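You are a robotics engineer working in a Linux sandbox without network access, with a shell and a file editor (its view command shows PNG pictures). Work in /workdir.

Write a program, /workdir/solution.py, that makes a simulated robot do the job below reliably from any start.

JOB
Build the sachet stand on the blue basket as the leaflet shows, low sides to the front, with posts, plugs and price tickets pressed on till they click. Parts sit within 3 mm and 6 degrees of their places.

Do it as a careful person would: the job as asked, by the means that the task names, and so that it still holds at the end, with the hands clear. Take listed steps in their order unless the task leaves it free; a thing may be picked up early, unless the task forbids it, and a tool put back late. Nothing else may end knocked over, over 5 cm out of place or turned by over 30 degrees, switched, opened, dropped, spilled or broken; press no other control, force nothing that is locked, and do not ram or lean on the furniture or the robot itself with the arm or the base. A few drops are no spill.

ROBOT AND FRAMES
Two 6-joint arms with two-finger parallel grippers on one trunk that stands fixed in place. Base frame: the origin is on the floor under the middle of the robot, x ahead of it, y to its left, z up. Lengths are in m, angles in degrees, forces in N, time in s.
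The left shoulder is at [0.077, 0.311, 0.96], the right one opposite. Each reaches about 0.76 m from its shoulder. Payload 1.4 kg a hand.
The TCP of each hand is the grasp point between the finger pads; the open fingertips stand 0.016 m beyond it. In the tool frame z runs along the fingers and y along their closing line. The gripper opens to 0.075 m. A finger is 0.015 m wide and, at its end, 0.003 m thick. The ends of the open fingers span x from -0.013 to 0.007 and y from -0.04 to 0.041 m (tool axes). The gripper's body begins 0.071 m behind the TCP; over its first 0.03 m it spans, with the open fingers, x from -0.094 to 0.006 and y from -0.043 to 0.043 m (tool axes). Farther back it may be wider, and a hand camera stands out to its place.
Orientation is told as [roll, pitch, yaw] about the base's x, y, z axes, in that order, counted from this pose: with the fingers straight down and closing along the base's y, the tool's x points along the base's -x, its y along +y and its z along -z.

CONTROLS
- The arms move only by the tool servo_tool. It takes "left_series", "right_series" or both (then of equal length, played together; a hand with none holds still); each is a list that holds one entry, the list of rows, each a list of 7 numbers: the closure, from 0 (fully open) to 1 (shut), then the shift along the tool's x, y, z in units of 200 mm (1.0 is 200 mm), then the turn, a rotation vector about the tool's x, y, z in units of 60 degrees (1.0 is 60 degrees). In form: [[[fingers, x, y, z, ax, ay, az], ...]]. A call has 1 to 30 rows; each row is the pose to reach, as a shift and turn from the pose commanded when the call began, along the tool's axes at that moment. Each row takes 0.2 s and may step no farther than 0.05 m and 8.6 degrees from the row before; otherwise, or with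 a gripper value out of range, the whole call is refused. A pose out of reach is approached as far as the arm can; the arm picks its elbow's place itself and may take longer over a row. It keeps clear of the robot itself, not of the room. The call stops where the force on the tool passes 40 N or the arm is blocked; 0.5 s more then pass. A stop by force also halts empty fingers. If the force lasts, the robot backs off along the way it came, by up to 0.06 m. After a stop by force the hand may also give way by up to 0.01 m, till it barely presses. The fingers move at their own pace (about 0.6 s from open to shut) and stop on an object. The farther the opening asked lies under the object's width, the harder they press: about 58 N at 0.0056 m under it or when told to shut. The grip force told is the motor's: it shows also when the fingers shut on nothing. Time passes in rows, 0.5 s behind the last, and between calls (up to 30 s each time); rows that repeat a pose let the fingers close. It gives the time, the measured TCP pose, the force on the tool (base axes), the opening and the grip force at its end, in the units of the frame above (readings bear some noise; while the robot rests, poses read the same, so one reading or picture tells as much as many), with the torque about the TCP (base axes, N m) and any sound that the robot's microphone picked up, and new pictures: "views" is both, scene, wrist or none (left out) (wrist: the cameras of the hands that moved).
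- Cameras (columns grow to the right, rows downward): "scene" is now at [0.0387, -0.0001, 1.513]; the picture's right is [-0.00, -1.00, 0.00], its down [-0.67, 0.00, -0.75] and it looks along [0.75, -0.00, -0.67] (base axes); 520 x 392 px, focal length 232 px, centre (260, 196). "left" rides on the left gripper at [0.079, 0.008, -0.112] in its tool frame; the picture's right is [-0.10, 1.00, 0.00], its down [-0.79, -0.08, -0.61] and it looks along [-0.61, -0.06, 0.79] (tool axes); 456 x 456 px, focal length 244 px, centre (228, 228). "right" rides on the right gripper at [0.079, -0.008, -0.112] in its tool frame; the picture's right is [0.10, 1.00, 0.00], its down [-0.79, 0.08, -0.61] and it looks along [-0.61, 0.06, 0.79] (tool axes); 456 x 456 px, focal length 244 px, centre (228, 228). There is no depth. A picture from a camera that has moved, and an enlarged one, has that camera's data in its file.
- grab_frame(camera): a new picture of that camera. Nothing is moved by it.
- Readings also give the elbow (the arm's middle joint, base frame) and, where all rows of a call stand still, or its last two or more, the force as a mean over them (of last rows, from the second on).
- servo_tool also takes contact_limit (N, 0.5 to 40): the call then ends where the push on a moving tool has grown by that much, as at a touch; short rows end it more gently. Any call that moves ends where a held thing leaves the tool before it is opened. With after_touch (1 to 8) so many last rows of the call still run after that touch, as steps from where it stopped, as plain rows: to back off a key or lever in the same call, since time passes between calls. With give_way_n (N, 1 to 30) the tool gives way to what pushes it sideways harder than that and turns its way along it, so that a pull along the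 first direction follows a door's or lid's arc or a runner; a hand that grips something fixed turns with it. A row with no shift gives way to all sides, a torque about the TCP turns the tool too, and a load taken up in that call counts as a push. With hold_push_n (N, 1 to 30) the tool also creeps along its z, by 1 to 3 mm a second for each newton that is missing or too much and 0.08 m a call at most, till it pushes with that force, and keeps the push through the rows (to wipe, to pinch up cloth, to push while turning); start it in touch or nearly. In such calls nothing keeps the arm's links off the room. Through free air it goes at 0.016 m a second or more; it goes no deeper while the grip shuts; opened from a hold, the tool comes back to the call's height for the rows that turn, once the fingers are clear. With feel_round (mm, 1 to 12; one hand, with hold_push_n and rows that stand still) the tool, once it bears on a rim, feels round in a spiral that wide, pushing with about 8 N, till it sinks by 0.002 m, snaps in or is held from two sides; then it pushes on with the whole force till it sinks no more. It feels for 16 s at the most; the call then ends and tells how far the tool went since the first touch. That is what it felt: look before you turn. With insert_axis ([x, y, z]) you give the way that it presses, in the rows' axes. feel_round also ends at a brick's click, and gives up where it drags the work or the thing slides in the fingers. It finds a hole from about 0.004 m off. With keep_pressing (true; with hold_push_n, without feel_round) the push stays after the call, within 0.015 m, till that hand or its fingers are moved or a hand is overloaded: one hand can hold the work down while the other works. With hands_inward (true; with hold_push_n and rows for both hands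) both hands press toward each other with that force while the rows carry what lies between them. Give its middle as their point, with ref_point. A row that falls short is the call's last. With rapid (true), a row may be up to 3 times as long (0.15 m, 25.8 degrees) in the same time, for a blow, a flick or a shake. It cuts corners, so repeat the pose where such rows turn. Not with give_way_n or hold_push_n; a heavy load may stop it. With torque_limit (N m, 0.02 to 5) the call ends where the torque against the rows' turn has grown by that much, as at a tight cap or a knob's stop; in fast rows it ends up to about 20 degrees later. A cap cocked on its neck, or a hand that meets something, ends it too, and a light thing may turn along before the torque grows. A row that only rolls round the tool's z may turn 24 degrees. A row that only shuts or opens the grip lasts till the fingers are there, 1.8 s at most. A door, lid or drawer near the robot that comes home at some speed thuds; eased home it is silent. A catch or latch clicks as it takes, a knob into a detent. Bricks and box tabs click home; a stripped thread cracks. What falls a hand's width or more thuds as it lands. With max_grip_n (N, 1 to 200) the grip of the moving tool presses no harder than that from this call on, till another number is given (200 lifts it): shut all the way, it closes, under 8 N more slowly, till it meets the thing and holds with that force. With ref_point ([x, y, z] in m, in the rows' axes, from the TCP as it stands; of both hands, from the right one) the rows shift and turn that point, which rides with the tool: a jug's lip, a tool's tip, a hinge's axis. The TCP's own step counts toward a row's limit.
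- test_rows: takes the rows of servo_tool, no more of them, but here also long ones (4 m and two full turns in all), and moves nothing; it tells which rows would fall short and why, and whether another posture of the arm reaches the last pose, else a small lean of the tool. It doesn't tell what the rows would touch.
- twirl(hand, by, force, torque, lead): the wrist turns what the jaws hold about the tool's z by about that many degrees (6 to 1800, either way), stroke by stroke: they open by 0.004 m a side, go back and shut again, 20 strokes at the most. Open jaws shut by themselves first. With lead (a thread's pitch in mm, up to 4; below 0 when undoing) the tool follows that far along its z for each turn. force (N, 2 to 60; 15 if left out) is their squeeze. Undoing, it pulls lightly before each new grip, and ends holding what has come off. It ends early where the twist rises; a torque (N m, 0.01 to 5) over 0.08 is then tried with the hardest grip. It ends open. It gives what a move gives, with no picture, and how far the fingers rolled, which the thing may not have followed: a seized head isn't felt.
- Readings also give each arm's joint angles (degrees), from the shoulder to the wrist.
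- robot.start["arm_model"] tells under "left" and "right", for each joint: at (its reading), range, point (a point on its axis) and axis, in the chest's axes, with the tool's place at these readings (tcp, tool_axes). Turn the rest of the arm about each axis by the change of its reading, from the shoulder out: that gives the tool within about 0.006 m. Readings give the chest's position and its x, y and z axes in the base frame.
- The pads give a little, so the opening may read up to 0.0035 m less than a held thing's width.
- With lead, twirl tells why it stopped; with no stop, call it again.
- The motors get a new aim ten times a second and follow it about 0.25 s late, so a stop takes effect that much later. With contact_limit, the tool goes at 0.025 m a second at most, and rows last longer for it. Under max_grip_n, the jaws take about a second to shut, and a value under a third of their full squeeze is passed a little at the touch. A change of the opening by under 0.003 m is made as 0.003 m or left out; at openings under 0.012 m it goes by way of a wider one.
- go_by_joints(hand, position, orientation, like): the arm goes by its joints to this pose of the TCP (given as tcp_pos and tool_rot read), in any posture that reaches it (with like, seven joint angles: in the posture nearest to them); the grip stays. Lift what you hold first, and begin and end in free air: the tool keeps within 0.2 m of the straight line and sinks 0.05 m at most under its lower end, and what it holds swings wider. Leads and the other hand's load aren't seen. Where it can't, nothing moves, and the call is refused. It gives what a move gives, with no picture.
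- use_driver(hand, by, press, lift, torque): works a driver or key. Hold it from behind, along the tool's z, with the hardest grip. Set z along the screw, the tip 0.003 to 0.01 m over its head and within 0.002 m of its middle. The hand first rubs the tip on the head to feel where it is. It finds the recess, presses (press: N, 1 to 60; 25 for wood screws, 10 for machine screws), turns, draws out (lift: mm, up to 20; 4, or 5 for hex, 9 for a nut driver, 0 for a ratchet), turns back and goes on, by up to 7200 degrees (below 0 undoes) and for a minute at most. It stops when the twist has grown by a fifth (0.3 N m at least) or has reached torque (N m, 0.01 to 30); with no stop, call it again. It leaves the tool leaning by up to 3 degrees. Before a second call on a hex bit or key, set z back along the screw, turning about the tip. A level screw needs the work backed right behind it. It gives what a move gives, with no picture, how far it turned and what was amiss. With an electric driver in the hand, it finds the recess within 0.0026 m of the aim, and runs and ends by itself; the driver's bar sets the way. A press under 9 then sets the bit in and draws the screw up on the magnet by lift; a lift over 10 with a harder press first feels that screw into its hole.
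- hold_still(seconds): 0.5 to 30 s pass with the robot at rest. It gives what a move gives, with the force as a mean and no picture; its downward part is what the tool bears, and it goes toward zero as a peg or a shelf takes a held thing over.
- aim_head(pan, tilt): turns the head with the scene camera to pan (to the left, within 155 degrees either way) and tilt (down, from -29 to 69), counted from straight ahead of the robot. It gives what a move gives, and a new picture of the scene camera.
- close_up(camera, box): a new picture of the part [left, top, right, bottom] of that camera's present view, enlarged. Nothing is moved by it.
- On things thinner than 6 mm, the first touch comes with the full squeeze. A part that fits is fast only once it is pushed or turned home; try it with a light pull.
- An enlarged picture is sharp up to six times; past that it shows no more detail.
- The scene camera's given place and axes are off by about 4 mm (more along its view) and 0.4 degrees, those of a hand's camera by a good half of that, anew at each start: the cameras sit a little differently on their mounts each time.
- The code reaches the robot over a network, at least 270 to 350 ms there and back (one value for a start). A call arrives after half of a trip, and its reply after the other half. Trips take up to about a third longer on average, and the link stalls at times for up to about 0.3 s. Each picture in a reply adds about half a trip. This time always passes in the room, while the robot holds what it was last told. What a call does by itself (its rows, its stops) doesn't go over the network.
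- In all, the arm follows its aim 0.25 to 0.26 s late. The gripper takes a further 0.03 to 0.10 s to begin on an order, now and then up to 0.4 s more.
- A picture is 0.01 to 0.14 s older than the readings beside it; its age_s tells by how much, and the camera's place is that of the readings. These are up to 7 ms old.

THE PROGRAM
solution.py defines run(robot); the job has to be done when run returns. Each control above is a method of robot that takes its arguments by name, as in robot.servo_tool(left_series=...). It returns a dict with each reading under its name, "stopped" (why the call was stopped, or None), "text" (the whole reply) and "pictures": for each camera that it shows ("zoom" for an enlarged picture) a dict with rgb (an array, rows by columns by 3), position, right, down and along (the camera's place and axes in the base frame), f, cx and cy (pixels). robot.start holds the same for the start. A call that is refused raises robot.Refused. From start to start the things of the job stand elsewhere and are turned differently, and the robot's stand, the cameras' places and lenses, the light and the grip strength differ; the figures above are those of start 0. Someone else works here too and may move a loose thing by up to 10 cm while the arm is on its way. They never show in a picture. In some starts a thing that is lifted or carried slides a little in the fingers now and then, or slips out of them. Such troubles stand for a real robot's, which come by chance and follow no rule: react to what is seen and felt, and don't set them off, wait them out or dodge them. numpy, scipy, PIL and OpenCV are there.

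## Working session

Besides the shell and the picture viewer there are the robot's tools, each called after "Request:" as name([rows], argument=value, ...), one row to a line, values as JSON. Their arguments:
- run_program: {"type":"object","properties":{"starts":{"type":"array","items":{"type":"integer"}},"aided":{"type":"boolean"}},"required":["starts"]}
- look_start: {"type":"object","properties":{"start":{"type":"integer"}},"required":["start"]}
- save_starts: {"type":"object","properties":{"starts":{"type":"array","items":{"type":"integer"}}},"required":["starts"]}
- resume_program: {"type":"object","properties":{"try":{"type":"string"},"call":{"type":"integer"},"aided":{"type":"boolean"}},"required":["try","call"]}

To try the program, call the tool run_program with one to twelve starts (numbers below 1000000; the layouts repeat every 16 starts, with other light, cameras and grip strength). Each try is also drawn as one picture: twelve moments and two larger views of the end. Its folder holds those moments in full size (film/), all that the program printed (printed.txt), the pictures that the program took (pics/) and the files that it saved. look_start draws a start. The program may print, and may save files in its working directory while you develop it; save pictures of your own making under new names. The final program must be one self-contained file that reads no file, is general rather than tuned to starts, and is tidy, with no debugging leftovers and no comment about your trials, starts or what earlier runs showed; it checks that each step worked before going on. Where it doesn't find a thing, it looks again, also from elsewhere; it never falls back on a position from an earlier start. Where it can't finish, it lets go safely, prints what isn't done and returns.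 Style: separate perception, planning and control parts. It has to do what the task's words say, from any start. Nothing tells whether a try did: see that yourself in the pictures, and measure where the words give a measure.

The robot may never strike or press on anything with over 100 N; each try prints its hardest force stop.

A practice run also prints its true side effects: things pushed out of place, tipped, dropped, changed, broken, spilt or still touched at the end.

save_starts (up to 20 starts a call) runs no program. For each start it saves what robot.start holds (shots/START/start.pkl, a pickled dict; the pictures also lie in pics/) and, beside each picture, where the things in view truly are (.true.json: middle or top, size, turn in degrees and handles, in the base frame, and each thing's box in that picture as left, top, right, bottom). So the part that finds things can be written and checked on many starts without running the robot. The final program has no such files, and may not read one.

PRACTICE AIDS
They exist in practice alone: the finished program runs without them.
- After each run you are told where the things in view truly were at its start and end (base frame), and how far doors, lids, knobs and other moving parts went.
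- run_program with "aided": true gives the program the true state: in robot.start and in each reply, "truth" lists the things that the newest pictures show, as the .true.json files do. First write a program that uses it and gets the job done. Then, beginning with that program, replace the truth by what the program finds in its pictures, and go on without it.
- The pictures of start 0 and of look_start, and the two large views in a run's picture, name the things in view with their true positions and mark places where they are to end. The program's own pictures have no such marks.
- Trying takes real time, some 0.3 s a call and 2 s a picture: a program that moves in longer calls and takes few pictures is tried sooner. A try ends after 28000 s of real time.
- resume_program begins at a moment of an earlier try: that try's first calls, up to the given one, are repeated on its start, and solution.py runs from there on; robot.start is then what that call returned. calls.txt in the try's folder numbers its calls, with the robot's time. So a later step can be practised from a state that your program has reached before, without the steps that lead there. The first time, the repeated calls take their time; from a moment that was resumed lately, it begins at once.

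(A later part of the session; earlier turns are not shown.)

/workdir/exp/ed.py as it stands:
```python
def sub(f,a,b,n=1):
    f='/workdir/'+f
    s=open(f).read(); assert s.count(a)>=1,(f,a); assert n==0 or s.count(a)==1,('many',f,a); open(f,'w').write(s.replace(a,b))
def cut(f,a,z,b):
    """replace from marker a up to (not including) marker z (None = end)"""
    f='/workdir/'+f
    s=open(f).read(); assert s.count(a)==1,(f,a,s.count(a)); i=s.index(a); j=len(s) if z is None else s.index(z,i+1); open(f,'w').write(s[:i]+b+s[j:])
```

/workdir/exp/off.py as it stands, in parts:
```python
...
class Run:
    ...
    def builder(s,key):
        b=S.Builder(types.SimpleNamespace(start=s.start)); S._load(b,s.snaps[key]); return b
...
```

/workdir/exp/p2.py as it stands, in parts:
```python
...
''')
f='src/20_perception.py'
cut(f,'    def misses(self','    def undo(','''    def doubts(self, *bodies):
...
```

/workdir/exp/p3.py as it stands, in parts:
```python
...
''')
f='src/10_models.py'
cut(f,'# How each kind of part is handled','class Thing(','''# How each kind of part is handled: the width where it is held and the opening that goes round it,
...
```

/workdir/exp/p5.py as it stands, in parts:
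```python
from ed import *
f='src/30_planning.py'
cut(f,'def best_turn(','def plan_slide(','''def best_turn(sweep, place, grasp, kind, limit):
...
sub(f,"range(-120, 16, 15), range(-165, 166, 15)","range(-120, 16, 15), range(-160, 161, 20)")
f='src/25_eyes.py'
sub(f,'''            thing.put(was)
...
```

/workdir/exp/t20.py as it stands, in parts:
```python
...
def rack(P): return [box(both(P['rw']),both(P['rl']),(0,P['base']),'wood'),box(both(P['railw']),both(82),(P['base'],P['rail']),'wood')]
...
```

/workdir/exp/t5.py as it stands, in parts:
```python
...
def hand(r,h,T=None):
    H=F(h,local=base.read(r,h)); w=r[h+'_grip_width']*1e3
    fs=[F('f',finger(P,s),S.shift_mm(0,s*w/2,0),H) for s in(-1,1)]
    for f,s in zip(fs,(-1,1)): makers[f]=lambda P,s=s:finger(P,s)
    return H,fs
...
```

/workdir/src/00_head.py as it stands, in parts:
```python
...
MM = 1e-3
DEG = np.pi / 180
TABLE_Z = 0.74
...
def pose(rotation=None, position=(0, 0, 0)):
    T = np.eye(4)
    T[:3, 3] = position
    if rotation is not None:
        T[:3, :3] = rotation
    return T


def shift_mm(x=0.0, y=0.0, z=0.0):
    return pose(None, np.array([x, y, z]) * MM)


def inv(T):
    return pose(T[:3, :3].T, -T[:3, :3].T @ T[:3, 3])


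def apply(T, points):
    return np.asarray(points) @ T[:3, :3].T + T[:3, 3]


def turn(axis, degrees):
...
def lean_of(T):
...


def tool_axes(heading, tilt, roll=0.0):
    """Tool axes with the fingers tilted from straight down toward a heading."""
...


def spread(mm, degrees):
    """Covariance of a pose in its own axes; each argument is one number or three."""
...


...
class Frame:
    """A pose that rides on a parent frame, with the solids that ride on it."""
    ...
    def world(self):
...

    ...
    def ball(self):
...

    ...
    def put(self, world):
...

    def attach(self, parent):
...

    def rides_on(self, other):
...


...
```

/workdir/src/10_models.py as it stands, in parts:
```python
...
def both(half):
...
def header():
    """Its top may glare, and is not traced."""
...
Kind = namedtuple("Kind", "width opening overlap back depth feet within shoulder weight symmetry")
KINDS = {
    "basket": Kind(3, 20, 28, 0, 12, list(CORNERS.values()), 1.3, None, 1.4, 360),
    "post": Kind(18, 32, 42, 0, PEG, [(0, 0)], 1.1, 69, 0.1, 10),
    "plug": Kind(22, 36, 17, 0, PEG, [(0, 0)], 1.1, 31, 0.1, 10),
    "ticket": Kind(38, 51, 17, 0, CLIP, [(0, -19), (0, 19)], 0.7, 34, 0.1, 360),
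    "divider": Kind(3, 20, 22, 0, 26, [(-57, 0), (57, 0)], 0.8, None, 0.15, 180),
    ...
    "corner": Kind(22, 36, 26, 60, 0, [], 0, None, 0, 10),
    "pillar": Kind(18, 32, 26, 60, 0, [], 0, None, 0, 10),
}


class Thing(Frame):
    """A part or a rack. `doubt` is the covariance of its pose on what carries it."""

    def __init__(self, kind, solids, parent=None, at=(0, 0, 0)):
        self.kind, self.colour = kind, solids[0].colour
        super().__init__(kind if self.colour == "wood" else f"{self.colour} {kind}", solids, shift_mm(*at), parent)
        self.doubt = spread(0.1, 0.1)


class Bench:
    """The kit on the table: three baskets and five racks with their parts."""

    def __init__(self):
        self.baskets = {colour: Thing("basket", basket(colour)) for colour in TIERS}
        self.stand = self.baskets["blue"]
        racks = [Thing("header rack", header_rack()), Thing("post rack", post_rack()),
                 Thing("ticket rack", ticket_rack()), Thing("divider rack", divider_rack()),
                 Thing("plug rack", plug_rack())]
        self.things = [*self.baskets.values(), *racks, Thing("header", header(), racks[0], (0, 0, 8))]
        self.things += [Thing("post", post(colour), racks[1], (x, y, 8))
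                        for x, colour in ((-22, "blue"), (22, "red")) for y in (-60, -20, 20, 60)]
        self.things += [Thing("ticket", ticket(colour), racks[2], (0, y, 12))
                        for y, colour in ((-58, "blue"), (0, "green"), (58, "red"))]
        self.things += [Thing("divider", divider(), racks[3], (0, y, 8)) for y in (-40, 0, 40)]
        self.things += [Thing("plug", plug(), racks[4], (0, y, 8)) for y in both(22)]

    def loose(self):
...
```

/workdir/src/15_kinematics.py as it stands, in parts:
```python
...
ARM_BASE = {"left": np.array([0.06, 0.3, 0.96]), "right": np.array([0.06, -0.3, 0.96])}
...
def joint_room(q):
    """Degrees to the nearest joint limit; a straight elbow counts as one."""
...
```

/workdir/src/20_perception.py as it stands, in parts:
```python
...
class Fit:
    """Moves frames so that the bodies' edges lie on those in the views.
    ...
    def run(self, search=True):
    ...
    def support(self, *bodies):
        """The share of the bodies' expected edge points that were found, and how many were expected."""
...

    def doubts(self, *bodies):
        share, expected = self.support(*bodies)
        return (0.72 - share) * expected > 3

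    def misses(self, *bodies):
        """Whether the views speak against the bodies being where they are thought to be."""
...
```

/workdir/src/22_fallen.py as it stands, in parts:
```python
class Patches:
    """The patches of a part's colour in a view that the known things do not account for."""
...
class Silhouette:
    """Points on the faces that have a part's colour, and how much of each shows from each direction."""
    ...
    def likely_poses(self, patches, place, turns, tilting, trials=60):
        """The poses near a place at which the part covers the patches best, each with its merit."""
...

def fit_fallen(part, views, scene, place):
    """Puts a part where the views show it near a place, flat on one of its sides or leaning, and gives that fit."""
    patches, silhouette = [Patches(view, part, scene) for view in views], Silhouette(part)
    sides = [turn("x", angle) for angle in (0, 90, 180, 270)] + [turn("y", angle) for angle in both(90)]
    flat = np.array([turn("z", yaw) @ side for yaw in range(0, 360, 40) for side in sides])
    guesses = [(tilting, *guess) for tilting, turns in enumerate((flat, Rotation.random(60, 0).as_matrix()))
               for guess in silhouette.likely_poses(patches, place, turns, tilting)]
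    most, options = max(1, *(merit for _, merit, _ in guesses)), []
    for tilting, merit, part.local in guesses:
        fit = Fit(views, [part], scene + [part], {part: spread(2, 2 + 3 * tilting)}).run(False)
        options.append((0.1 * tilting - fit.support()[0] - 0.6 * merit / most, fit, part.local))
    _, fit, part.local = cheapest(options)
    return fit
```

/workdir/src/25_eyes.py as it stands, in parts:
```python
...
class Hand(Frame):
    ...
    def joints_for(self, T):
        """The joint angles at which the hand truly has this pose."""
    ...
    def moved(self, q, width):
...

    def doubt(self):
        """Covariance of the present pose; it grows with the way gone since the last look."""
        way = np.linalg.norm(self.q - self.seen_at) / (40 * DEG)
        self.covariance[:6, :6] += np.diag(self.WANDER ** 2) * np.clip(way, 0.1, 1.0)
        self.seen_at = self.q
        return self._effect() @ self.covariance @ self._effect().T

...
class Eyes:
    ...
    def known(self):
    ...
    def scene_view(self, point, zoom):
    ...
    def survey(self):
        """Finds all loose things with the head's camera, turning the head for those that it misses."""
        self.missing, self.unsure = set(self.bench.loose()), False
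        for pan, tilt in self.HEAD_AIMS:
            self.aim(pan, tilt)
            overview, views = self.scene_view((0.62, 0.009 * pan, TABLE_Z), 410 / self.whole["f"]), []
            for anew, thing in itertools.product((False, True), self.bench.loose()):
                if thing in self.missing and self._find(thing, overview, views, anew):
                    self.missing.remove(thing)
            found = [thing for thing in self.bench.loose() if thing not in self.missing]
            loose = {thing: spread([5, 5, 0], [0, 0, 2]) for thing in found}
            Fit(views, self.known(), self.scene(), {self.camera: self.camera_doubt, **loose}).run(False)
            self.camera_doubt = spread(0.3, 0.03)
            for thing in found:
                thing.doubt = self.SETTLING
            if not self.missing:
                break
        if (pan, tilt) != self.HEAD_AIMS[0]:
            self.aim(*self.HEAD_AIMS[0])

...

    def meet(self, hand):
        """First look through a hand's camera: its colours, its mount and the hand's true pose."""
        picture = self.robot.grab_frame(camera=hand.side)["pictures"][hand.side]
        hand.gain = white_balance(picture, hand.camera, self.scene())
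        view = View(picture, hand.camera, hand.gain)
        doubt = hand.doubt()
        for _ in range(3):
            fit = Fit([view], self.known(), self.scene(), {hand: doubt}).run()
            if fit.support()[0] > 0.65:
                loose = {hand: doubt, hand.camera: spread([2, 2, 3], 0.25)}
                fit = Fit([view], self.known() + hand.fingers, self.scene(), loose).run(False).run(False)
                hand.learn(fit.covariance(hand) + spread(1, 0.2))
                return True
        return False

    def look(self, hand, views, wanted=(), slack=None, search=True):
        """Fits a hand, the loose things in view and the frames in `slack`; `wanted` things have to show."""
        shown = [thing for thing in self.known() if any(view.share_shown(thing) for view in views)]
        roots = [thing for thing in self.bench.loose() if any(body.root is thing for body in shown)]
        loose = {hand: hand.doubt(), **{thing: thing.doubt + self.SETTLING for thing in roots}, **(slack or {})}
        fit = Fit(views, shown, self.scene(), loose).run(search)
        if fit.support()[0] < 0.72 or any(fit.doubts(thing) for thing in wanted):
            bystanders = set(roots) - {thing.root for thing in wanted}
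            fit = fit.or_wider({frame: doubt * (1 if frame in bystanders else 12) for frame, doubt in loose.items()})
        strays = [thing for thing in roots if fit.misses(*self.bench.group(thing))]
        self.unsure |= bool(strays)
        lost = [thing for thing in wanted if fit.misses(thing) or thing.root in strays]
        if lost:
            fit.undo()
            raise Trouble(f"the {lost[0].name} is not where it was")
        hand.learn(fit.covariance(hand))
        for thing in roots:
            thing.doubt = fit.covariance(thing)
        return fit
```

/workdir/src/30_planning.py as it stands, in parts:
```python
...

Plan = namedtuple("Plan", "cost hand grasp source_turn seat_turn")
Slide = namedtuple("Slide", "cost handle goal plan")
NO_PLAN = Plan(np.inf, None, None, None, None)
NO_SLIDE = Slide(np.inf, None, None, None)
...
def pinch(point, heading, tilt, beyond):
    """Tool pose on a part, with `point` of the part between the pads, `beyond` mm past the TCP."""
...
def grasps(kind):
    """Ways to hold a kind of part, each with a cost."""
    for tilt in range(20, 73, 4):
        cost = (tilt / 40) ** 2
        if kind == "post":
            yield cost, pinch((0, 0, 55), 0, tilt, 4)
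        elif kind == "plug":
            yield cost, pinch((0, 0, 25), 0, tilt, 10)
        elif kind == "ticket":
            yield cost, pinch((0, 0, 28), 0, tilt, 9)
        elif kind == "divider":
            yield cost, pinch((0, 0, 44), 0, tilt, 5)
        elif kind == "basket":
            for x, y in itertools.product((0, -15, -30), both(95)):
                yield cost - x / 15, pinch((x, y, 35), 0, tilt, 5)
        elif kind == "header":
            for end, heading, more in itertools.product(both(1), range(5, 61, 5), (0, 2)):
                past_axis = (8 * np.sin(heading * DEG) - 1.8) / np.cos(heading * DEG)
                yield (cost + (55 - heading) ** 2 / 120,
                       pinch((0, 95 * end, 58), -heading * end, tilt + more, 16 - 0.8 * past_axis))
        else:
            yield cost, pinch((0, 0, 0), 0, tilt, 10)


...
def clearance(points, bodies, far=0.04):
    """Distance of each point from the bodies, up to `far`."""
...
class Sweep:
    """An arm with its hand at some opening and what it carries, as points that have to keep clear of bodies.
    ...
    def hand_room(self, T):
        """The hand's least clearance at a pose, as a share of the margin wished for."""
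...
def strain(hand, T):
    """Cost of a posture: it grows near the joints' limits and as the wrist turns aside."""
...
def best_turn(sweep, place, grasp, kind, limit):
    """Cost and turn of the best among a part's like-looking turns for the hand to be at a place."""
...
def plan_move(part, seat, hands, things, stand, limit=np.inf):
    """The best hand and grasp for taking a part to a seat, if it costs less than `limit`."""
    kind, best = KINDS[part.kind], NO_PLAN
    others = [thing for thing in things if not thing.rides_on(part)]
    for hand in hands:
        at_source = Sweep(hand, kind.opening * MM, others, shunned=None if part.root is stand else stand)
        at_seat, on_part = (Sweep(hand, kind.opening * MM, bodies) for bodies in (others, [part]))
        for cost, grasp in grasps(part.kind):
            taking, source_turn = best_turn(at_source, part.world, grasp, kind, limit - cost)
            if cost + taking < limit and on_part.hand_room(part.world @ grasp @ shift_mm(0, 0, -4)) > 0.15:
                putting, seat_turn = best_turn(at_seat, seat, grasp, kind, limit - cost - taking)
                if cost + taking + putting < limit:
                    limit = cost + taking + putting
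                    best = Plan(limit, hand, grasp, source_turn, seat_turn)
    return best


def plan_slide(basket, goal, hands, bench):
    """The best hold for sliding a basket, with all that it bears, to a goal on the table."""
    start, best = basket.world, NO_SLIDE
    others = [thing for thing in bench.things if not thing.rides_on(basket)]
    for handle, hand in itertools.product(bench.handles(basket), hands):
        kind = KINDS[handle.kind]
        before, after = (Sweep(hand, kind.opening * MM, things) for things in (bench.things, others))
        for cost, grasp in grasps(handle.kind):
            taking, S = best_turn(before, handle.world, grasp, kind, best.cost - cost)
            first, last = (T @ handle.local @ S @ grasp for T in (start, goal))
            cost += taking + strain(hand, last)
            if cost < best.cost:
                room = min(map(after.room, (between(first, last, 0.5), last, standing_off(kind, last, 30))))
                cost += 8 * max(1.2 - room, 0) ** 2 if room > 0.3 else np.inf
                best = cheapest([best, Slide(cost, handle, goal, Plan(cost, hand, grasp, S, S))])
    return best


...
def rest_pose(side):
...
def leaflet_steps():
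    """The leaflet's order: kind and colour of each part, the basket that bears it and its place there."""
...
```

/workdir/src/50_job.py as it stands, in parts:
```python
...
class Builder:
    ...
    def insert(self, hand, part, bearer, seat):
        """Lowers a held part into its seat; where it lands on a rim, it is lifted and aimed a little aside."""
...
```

View /tmp/m.png

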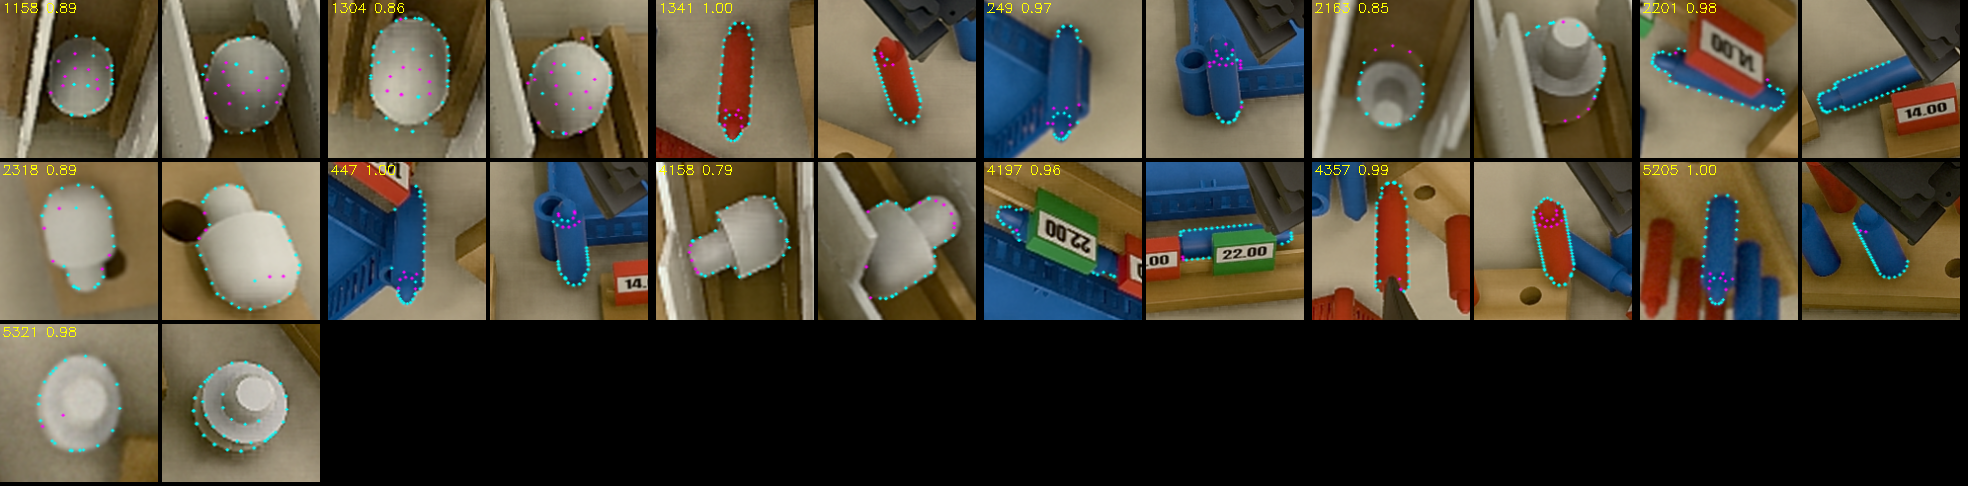

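```bash
cd /workdir && cat > /tmp/e.py <<'E'
import sys; sys.path.insert(0,'/workdir/exp')
from ed import *
f='src/22_fallen.py'
cut(f,'def fit_fallen',None,'''def fit_fallen(part, views, scene, place):
    """Puts a part where the views show it near a place, flat on one of its sides or leaning, and gives that fit."""
    patches, silhouette = [Patches(view, part, scene) for view in views], Silhouette(part)
    sides = [turn("x", angle) for angle in (0, 90, 180, 270)] + [turn("y", angle) for angle in both(90)]
    flat = np.array([turn("z", yaw) @ side for yaw in range(0, 360, 40) for side in sides])
    scores, results = [], []
    for tilting, turns in enumerate((flat, Rotation.random(60, 0).as_matrix())):
        for merit, T in silhouette.likely_poses(patches, place, turns, tilting):
            part.put(T)
            fit = Fit(views, [part], scene + [part], {part: spread(2, 2 + 3 * tilting)}).run(False)
            scores.append((merit, sum(np.sum(hits - 0.5) for _, hits in fit.matches), tilting))
            results.append((fit, part.local))
    fit, part.local = results[np.argmax(scores / np.max(scores, axis=0, initial=1) @ (1.0, 0.6, -0.1))]
    return fit


''')
f='src/10_models.py'
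sub(f,'0.7, 34, 0.1, 360)','0.7, 34, 0.1, 180)')
sub(f,'''    """A part or a rack. `doubt` is the covariance of its pose on what carries it."""''','''    """A part or a rack. `doubt` is the covariance of its pose on what carries it, `source` where it rested last."""''')
sub(f,'''        self.doubt = spread(0.1, 0.1)
''','''        self.doubt = spread(0.1, 0.1)
        self.source = self.resting_place()

    def resting_place(self):
        return Frame("source", local=self.local, parent=self.parent)
''')
sub(f,'''    "pillar": Kind(18, 32, 26, 60, 0, [], 0, None, 0, 10),
}
''','''    "pillar": Kind(18, 32, 26, 60, 0, [], 0, None, 0, 10),
}

# Where one hand can pinch a fallen part and leave room for the other: the point, the closing axis and the width.
SPARE_HOLDS = {
    "post": [((0, 0, 22), "y", 18), ((0, 0, 32), "y", 18)],
    "plug": [((0, 0, 5), "y", 12)],
    "ticket": [((0, 0, 7), "y", 38), ((0, 0, 17), "z", 34), ((0, 0, 5), "x", 9.6)],
    "divider": [hold for x in both(44) for hold in (((x, 0, 15), "z", 30), ((x, 0, 7), "y", 3))],
    "header": [((0, 0, 42), "z", 41), ((0, 0, 54), "x", 4)],
}
''')
sub(f,'''        self.things = [*self.baskets.values(), *racks, Thing("header", header(), racks[0], (0, 0, 8))]
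''','''        self.bases = [*self.baskets.values(), *racks]
        self.things = self.bases + [Thing("header", header(), racks[0], (0, 0, 8))]
''')
f='src/25_eyes.py'
sub(f,'"""Finds all loose things with the head\'s camera, turning the head for those that it misses."""\n        self.missing, self.unsure = set(self.bench.loose()), False\n',
 '"""Finds the baskets and racks with the head\'s camera, turning the head for those that it misses."""\n        self.missing, self.unsure = set(self.bench.loose()), False\n        sought = [thing for thing in self.bench.bases if thing in self.missing]\n')
sub(f,'itertools.product((False, True), self.bench.loose())','itertools.product((False, True), sought)')
sub(f,'found = [thing for thing in self.bench.loose() if thing not in self.missing]','found = [thing for thing in sought if thing not in self.missing]')
sub(f,'if not self.missing:','if found == sought:')
sub(f,'''    def meet(self, hand):''','''    def sightings(self, part):
        """Places at which a lost part may lie, the likeliest first, each with a close view from the head."""
        scene, spots = [body for body in self.scene() if body is not part], []
        for y in (-0.36, 0, 0.36):
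            spots += Patches(self.scene_view((0.58, y, TABLE_Z), 3.3), part, scene).spots(2.5 * part.ball[1])
        places = [apply(part.source.world, part.ball[0])]
        for _, place in sorted(spots, key=lambda spot: (0.1 + np.hypot(*(spot[1] - part.world[:3, 3])[:2])) / spot[0]):
            if np.linalg.norm(places - place, axis=1).min() > 25 * MM:
                places.append(place)
        return [(place, self.scene_view(place, 6)) for place in places[:4] if place[2] > TABLE_Z]

    def recognise(self, part, views, place):
        """Whether the views show a lost part at its source or near a place. If so, it is put there."""
        scene, was = [thing for thing in self.known() if thing is not part], (part.parent, part.local)
        part.parent, part.local = part.source.parent, part.source.local
        if not Fit(views, [part], scene + [part], {part: spread([2, 2, 1], 2)}).run().confirms(0.8):
            part.attach(None)
            if not fit_fallen(part, views, scene, place).confirms(0.68):
                part.parent, part.local = was
                return False
        part.doubt = spread(1.5, 2.5)
        self.missing.discard(part)
        return True

    def meet(self, hand):''')
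sub(f,'''        loose = {hand: hand.doubt(), **{thing: thing.doubt + self.SETTLING for thing in roots}, **(slack or {})}
''','''        loose = {one: one.doubt() for one in self.hands if one is hand or any(thing.root is one for thing in wanted)}
        loose |= {thing: thing.doubt + self.SETTLING for thing in roots} | (slack or {})
''')
f='src/20_perception.py'
sub(f,'''    def doubts(self, *bodies):''','''    def confirms(self, least):
        share, expected = self.support()
        return share > least and expected > 40

    def doubts(self, *bodies):''')
f='src/30_planning.py'
sub(f,'''NO_PLAN = Plan''','''Relay = namedtuple("Relay", "first kind meeting second")
NO_PLAN = Plan''')
sub(f,'''            yield cost, pinch((0, 0, 55), 0, tilt, 4)
''','''            yield cost, pinch((0, 0, 55), 0, tilt, 4)
            yield cost + 5, pinch((0, 0, 53), 0, tilt, 10.5)
''')
sub(f,'''            yield cost, pinch((0, 0, 28), 0, tilt, 9)
''','''            yield cost, pinch((0, 0, 28), 0, tilt, 9)
            yield cost + 5, pinch((0, 0, 26), 0, tilt, 13.5)
''')
sub(f,'''def plan_slide(''','''def spare_grasps(kind):
    """Ways to pinch a fallen part from all sides, each with a cost and the handling that goes with it."""
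    closing = {"x": turn("z", 90), "y": np.eye(3), "z": turn("x", 90)}
    for point, axis, width in SPARE_HOLDS.get(kind, []):
        handling = KINDS[kind]._replace(width=width, opening=width + 14, overlap=20, back=15)
        for beyond, angle, roll in itertools.product((10, 13, 17), range(0, 360, 15), (0, 180)):
            axes = closing[axis] @ turn("y", angle) @ turn("z", roll)
            yield beyond - 10, handling, pose(axes, np.array(point) * MM) @ shift_mm(0, 0, -beyond)


def plan_relay(part, seat, hands, things):
    """How one hand picks up a part as it lies and holds it out to the other, or None."""
    others, options = [thing for thing in things if thing is not part], []
    for giver, taker in itertools.permutations(hands):
        at_seat = Sweep(taker, KINDS[part.kind].opening * MM, others)
        seconds = [Plan(cost + putting, taker, grasp, None, seat_turn) for cost, grasp in grasps(part.kind)
                   for putting, seat_turn in [best_turn(at_seat, seat, grasp, KINDS[part.kind], 20)] if putting < 20]
        for cost, kind, grasp in spare_grasps(part.kind):
            taking, source_turn = best_turn(Sweep(giver, kind.opening * MM, things), part.world, grasp, kind, 20)
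            if taking < 20:
                options.append((Plan(cost + taking, giver, grasp, source_turn, None), kind, seconds))
    for first, kind, seconds in sorted(options, key=lambda option: option[0].cost)[:12]:
        with first.hand.imagined():
            meeting = plan_meeting(first, kind, seconds, others)
        if meeting:
            return Relay(first, kind, *meeting)
    return None


def plan_meeting(first, kind, seconds, things):
    """A pose in the air at which a part held by the plan `first` can be taken by one of `seconds`, and that plan."""
    giver, options = first.hand, []
    poses = [pose(R, (0.4, 0, 1.08)) for R in Rotation.random(1500, 0).as_matrix()]
    poses = [(cost, T) for T in poses if (cost := strain(giver, T @ first.grasp)) < 8]
    giver.moved(giver.joints_for(rest_pose(giver.side)), kind.opening * MM)
    for second in seconds:
        beside = Sweep(second.hand, 51 * MM, giver.bodies[:4])
        for S in (pose(turn("z", angle)) for angle in range(0, 360, max(kind.symmetry, 30))):
            room = beside.hand_room(giver.world @ inv(first.grasp) @ S @ second.grasp)
            options += [(second.cost + 8 * max(1.2 - room, 0) ** 2 + cost + strain(second.hand, T @ S @ second.grasp),
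                         T, second._replace(source_turn=S)) for cost, T in (poses if room > 0.4 else [])]
    for cost, T, second in sorted(options, key=lambda option: option[0])[:200]:
        giver.moved(giver.joints_for(T @ first.grasp), kind.opening * MM)
        way = [T @ second.source_turn @ second.grasp @ shift_mm(0, 0, -mm) for mm in (25, 70)]
        sweep = Sweep(second.hand, 51 * MM, things + giver.bodies)
        if cost + strain(second.hand, way[-1]) < 60 and min(Sweep(giver, 0, things).room(giver.world), *map(sweep.room, way)) > 1:
            return T, second
    return None


def lookouts(hand, place, things):
    """Up to two poses from which a hand's camera sees a place from different sides."""
    sweep, bearing = Sweep(hand, hand.width, things), np.arctan2(*(place - ARM_BASE[hand.side])[1::-1]) / DEG
    for side in both(1):
        for tilt, aside, distance in itertools.product((28, 8, 40), (35, 15), (250, 330)):
            sight = pose(tool_axes(bearing + side * aside, tilt), place) @ shift_mm(0.28 * distance, 0, -0.96 * distance)
            T = sight @ pose(None, -hand.camera.local[:3, 3])
            if joint_room(hand.joints_for(T)) > 15 and sweep.room(T) > 1.5:
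                yield T
                break


def plan_slide(''')
f='src/25_eyes.py'
sub(f,'''    def doubt(self):''','''    @contextlib.contextmanager
    def imagined(self):
        """Lets a plan move the hand in thought."""
        q, width = self.q, self.width
        yield
        self.moved(q, width)

    def doubt(self):''')
E
./py /tmp/e.py
cat > exp/t58.py <<'E'
from off import *
R=Run('019_start19'); rng=np.random.default_rng(int(sys.argv[1]))
steps=list(S.leaflet_steps())
for n in map(int,sys.argv[2:]):
    b=R.builder('step%d'%n); kind,colour,bearer,at=steps[n]
    part=min([t for t in b.bench.things if (t.kind,t.colour)==(kind,colour) and not t.rides_on(b.bench.stand)],key=lambda p:p.world[1,3])
    p0=part.world[:3,3]; part.parent=None; others=[t for t in b.bench.things if t is not part]
    side={'post':[S.turn('x',90)],'plug':[S.turn('x',90),S.turn('x',180)],'ticket':[S.turn('y',90)],'divider':[S.turn('x',90),S.turn('x',90),S.turn('x',180)],'header':[S.turn('y',90),S.turn('y',-90)]}[kind]
    while 1:
        yaw=rng.uniform(0,360) if kind not in('divider','header') else rng.normal()*20+180*rng.integers(2)*(kind=='divider')
        Rm=S.turn('z',yaw)@side[rng.integers(len(side))]; c=p0+rng.normal(size=3)*.06
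        T=S.pose(Rm,c-Rm@part.ball[0]); T[2,3]+=S.TABLE_Z-S.apply(T,part.corners)[:,2].min(); part.local=T
        if c[0]>.41 and S.clearance(S.apply(T,part.skin),others).min()>.002: break
    seat=b.bench.baskets[bearer].world@S.shift_mm(*at); t=time.time()
    plan=S.plan_move(part,seat,b.hands,b.bench.things,b.bench.stand); t1=time.time()
    r=S.plan_relay(part,seat,b.hands,b.bench.things)
    print(n,kind,c[:2],'yaw %.0f lean %.0f gap %.0f'%(yaw,S.lean_of(T),1e3*S.clearance(S.apply(T,part.skin),others).min()),'direct %.1f'%plan.cost,'%.0fs %.0fs'%(t1-t,time.time()-t1),
      r and ('%s %.1f w%.0f %.1f'%(r.first.hand.side,r.first.cost,r.kind.width,r.second.cost),np.round(r.first.hand.joints_for(r.meeting@r.first.grasp)/S.DEG).tolist(),np.round(r.second.hand.joints_for(r.meeting@r.second.source_turn@r.second.grasp)/S.DEG).tolist()),flush=True)
E
./py exp/t58.py 0 0 7 14 1 8 15 2 10 17 18 16
```

```text
0 ticket [ 0.41 -0.13] yaw 353 lean 90 gap 4 direct inf 0s 2s ('right 8.9 w38 3.2', [60.0, -4.0, 127.0, -25.0, 33.0, -56.0], [-24.0, -4.0, 107.0, 22.0, 21.0, -74.0])
7 ticket [ 0.5  -0.06] yaw 0 lean 90 gap 4 direct inf 0s 2s None
14 ticket [ 0.41 -0.16] yaw 271 lean 90 gap 6 direct inf 0s 3s ('left 22.2 w34 3.8', [-28.0, 8.0, 86.0, 39.0, 31.0, -17.0], [32.0, -11.0, 140.0, -47.0, -29.0, -14.0])
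1 divider [ 0.51 -0.53] yaw 204 lean 90 gap 35 direct inf 0s 1s None
8 divider [ 0.45 -0.33] yaw 174 lean 180 gap 3 direct inf 0s 1s ('right 0.0 w3 3.9', [28.0, 0.0, 136.0, -50.0, -10.0, 81.0], [-14.0, 16.0, 130.0, -66.0, 47.0, -95.0])
15 divider [ 0.59 -0.27] yaw 202 lean 180 gap 17 direct inf 0s 1s ('right 0.1 w3 5.2', [24.0, 2.0, 136.0, -50.0, -48.0, 89.0], [-44.0, -11.0, 148.0, -44.0, -35.0, -90.0])
2 post [0.46 0.07] yaw 229 lean 90 gap 12 direct inf 1s 14s ('left 4.2 w18 1.2', [-20.0, 22.0, 74.0, 60.0, 51.0, -66.0], [47.0, -14.0, 113.0, 15.0, -9.0, -66.0])
10 post [0.58 0.12] yaw 274 lean 90 gap 5 direct inf 1s 12s ('left 6.9 w18 0.6', [-24.0, 11.0, 83.0, 53.0, 35.0, -76.0], [57.0, -12.0, 115.0, 4.0, 21.0, -39.0])
17 plug [ 0.48 -0.51] yaw 174 lean 90 gap 40 direct inf 0s 3s ('right 5.7 w12 1.2', [24.0, 16.0, 82.0, 42.0, -43.0, 49.0], [-61.0, 1.0, 134.0, -49.0, -42.0, 59.0])
18 plug [ 0.61 -0.37] yaw 70 lean 90 gap 40 direct inf 0s 2s ('right 4.6 w12 2.8', [37.0, -5.0, 110.0, 6.0, -18.0, -17.0], [-23.0, -6.0, 124.0, -17.0, 28.0, -47.0])
16 header [ 0.83 -0.09] yaw -3 lean 90 gap 20 direct inf 0s 2s None
```

```bash
cd /workdir && cat > /tmp/e.py <<'E'
import sys; sys.path.insert(0,'/workdir/exp')
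from ed import *
f='src/30_planning.py'
sub(f,'''            yield cost + 5, pinch((0, 0, 53), 0, tilt, 10.5)
''','')
sub(f,'''            yield cost + 5, pinch((0, 0, 26), 0, tilt, 13.5)
''','')
cut(f,'def plan_relay','def lookouts','''def plan_relay(part, seat, hands, things):
    """How one hand picks up a part as it lies and holds it out to the other, or None."""
    kind, others, options = KINDS[part.kind], [thing for thing in things if thing is not part], []
    for giver, taker in itertools.permutations(hands):
        at_seat, seconds = Sweep(taker, kind.opening * MM, others), []
        for cost, grasp in grasps(part.kind):
            putting, seat_turn = best_turn(at_seat, seat, grasp, kind, np.inf)
            if putting < np.inf:
                seconds.append(Plan(cost + putting, taker, kind, grasp, None, seat_turn))
        for cost, handling, grasp in spare_grasps(part.kind):
            at_source = Sweep(giver, handling.opening * MM, things)
            taking, source_turn = best_turn(at_source, part.world, grasp, handling, 25)
            if taking < np.inf:
                options.append((Plan(cost + taking, giver, handling, grasp, source_turn, None), seconds))
    for first, seconds in sorted(options, key=lambda option: option[0].cost)[:30]:
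        with first.hand.imagined():
            relay = plan_meeting(first, seconds, others)
        if relay:
            return relay
    return None


def plan_meeting(first, seconds, things):
    """Finds a pose in the air at which a part held by the plan `first` can be taken by one of `seconds`."""
    giver, opening, options = first.hand, first.kind.opening * MM, []
    poses = [pose(R, (0.4, 0, 1.08)) for R in Rotation.random(1500, 0).as_matrix()]
    poses = [(cost, T) for T in poses if (cost := strain(giver, T @ first.grasp)) < 8]
    giver.moved(giver.joints_for(rest_pose(giver.side)), opening)
    for second, angle in itertools.product(seconds, range(0, 360, max(first.kind.symmetry, 45))):
        second = second._replace(source_turn=pose(turn("z", angle)))
        hold, sweep = second.source_turn @ second.grasp, Sweep(second.hand, second.kind.opening * MM, giver.bodies)
        room = sweep.hand_room(giver.world @ inv(first.grasp) @ hold)
        for cost, T in poses if room > 0.4 else []:
            cost += second.cost + 8 * max(1.2 - room, 0) ** 2 + strain(second.hand, T @ hold)
            options += [(cost, T, hold, second)] * bool(cost < 40)
    for _, T, hold, second in sorted(options, key=lambda option: option[0])[:200]:
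        giver.moved(giver.joints_for(T @ first.grasp), opening)
        way = [T @ hold @ shift_mm(0, 0, -mm) for mm in (25, 70)]
        sweep = Sweep(second.hand, second.kind.opening * MM, things + giver.bodies)
        rooms = [Sweep(giver, opening, things).room(giver.world), 2 * sweep.room(way[0]), sweep.room(way[1])]
        if joint_room(second.hand.joints_for(way[1])) > 10 and min(rooms) > 1:
            return Relay(first, T, second)
    return None


''')
sub(f,'"cost hand grasp source_turn seat_turn"','"cost hand kind grasp source_turn seat_turn"')
sub(f,'"first kind meeting second"','"first meeting second"')
sub(f,'NO_PLAN = Plan(np.inf, None, None, None, None)','NO_PLAN = Plan(np.inf, None, None, None, None, None)')
sub(f,'Plan(limit, hand, grasp, source_turn, seat_turn)','Plan(limit, hand, kind, grasp, source_turn, seat_turn)')
sub(f,'Plan(cost, hand, grasp, S, S)','Plan(cost, hand, kind, grasp, S, S)')
sub('exp/t58.py','r.kind.width','r.first.kind.width')
E
./py /tmp/e.py; ./py exp/t58.py 1 1 1 1 8 8 15 15 0 7 14 7 14 17 17 18 & ./py exp/t58.py 2 1 8 15 0 7 14 2 4 11 16 16 16 > /tmp/o2; wait; cat /tmp/o2
```

```text
1 divider [ 0.48 -0.34] yaw 13 lean 180 gap 9 direct inf 0s 2s ('right 0.0 w3 4.7', [28.0, 1.0, 136.0, -50.0, -11.0, 81.0], [-13.0, 20.0, 124.0, -65.0, 56.0, -95.0])
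1 divider [ 0.48 -0.35] yaw 184 lean 180 gap 14 direct inf 0s 2s ('right 0.0 w3 4.7', [39.0, -9.0, 127.0, -26.0, -29.0, -42.0], [-13.0, 21.0, 87.0, 42.0, 56.0, -79.0])
1 divider [ 0.51 -0.19] yaw 5 lean 180 gap 9 direct inf 0s 3s ('right 0.0 w3 4.7', [28.0, -1.0, 135.0, -42.0, -40.0, -43.0], [-13.0, 21.0, 87.0, 42.0, 56.0, -79.0])
8 divider [ 0.43 -0.47] yaw 169 lean 180 gap 32 direct inf 0s 2s ('right 0.0 w3 3.9', [39.0, -8.0, 127.0, -27.0, -28.0, -42.0], [-14.0, 17.0, 90.0, 41.0, 48.0, -82.0])
8 divider [ 0.48 -0.35] yaw -12 lean 180 gap 6 direct inf 0s 2s ('right 0.0 w3 3.9', [39.0, -8.0, 127.0, -27.0, -28.0, -42.0], [-14.0, 17.0, 90.0, 41.0, 48.0, -82.0])
15 divider [ 0.45 -0.35] yaw 179 lean 180 gap 10 direct inf 0s 2s ('right 0.0 w3 5.2', [39.0, -8.0, 127.0, -27.0, -28.0, -42.0], [-15.0, 15.0, 91.0, 40.0, 43.0, -84.0])
15 divider [ 0.56 -0.24] yaw -43 lean 180 gap 9 direct inf 0s 3s ('right 0.9 w3 5.2', [34.0, -3.0, 132.0, -46.0, -44.0, -49.0], [-15.0, 10.0, 106.0, 16.0, 47.0, -89.0])
0 ticket [ 0.55 -0.22] yaw 4 lean 90 gap 8 direct inf 0s 2s ('right 10.2 w38 3.2', [60.0, -4.0, 127.0, -25.0, 33.0, -56.0], [-24.0, -4.0, 107.0, 22.0, 21.0, -74.0])
7 ticket [0.54 0.08] yaw 181 lean 90 gap 15 direct inf 0s 2s None
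14 ticket [ 0.41 -0.07] yaw 82 lean 90 gap 5 direct inf 0s 3s ('right 12.6 w34 5.2', [26.0, -1.0, 134.0, -48.0, -34.0, 63.0], [-28.0, -1.0, 99.0, 28.0, 43.0, 52.0])
7 ticket [0.46 0.03] yaw 128 lean 90 gap 2 direct inf 0s 2s ('left 19.0 w34 2.7', [-29.0, 12.0, 78.0, 46.0, 30.0, -7.0], [34.0, -15.0, 132.0, -22.0, -30.0, -46.0])
14 ticket [ 0.59 -0.19] yaw 120 lean 90 gap 8 direct inf 0s 2s None
17 plug [ 0.58 -0.39] yaw 271 lean 90 gap 35 direct inf 0s 4s ('right 5.1 w12 1.8', [24.0, 16.0, 82.0, 42.0, -43.0, 49.0], [-62.0, 1.0, 131.0, -43.0, -47.0, 57.0])
17 plug [ 0.5  -0.48] yaw 116 lean 180 gap 40 direct inf 0s 9s ('right 3.2 w12 2.3', [36.0, -3.0, 141.0, -51.0, -3.0, 80.0], [-17.0, 12.0, 94.0, 33.0, 45.0, -74.0])
18 plug [ 0.57 -0.41] yaw 338 lean 90 gap 19 direct inf 0s 4s ('right 6.5 w12 2.8', [21.0, 24.0, 75.0, 60.0, -52.0, 96.0], [-55.0, -7.0, 120.0, -7.0, -55.0, -49.0])
1 divider [ 0.57 -0.25] yaw 177 lean 180 gap 4 direct inf 0s 2s ('right 7.0 w3 4.7', [27.0, -3.0, 134.0, -36.0, -42.0, 77.0], [-23.0, 3.0, 147.0, -67.0, 17.0, -94.0])
8 divider [ 0.44 -0.34] yaw 167 lean 180 gap 13 direct inf 0s 2s ('right 0.0 w3 3.9', [28.0, 0.0, 136.0, -50.0, -10.0, 81.0], [-14.0, 16.0, 130.0, -66.0, 47.0, -95.0])
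15 divider [ 0.57 -0.24] yaw 13 lean 180 gap 7 direct inf 0s 3s ('right 0.0 w3 5.2', [25.0, 12.0, 125.0, -48.0, -32.0, 89.0], [-44.0, -11.0, 148.0, -44.0, -35.0, -90.0])
0 ticket [ 0.41 -0.15] yaw 108 lean 90 gap 3 direct inf 0s 2s ('right 8.3 w34 3.2', [32.0, 6.0, 88.0, 34.0, -31.0, 10.0], [-29.0, -14.0, 131.0, -18.0, 36.0, 50.0])
7 ticket [0.5  0.07] yaw 330 lean 90 gap 7 direct inf 0s 2s None
14 ticket [ 0.59 -0.19] yaw 20 lean 90 gap 5 direct inf 0s 2s None
2 post [0.42 0.13] yaw 238 lean 90 gap 3 direct inf 0s 13s ('left 7.8 w18 2.0', [-20.0, 20.0, 74.0, 61.0, 51.0, -66.0], [39.0, -9.0, 104.0, 28.0, -31.0, -83.0])
4 post [0.45 0.31] yaw 244 lean 90 gap 9 direct inf 0s 9s ('left 6.9 w18 2.5', [-19.0, 20.0, 75.0, 63.0, 50.0, -94.0], [53.0, -10.0, 113.0, -3.0, 26.0, -5.0])
11 post [0.51 0.31] yaw 67 lean 90 gap 25 direct inf 0s 6s ('left 4.2 w18 2.6', [-37.0, 3.0, 91.0, 29.0, 19.0, 30.0], [28.0, -13.0, 126.0, -18.0, -14.0, 41.0])
16 header [ 0.82 -0.19] yaw -8 lean 90 gap 4 direct inf 0s 3s None
16 header [ 0.7  -0.08] yaw -4 lean 90 gap 5 direct inf 1s 3s None
16 header [ 0.84 -0.11] yaw -8 lean 90 gap 20 direct inf 0s 3s None
```

```bash
cd /workdir && sed -i "s/'divider':\[S.turn('x',90),S.turn('x',90),S.turn('x',180)\]/'divider':[S.turn('x',90)]/" exp/t58.py && ./py exp/t58.py 3 1 1 1 8 8 15 15
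```

```text
1 divider [ 0.49 -0.47] yaw 198 lean 90 gap 25 direct inf 0s 1s ('right 12.0 w30 4.7', [37.0, -1.0, 99.0, 28.0, -17.0, 55.0], [-29.0, -12.0, 121.0, -6.0, 11.0, -34.0])
1 divider [ 0.43 -0.45] yaw -22 lean 90 gap 3 direct inf 0s 1s ('right 11.3 w30 4.7', [55.0, -3.0, 138.0, -47.0, 35.0, -90.0], [-31.0, 14.0, 68.0, 52.0, 30.0, 27.0])
1 divider [ 0.58 -0.21] yaw 184 lean 90 gap 5 direct inf 0s 2s None
8 divider [ 0.59 -0.22] yaw 2 lean 90 gap 5 direct inf 0s 2s None
8 divider [ 0.58 -0.19] yaw 178 lean 90 gap 2 direct inf 0s 2s None
15 divider [ 0.59 -0.27] yaw 161 lean 90 gap 14 direct inf 0s 1s None
15 divider [ 0.62 -0.28] yaw -9 lean 90 gap 40 direct inf 0s 1s None
```

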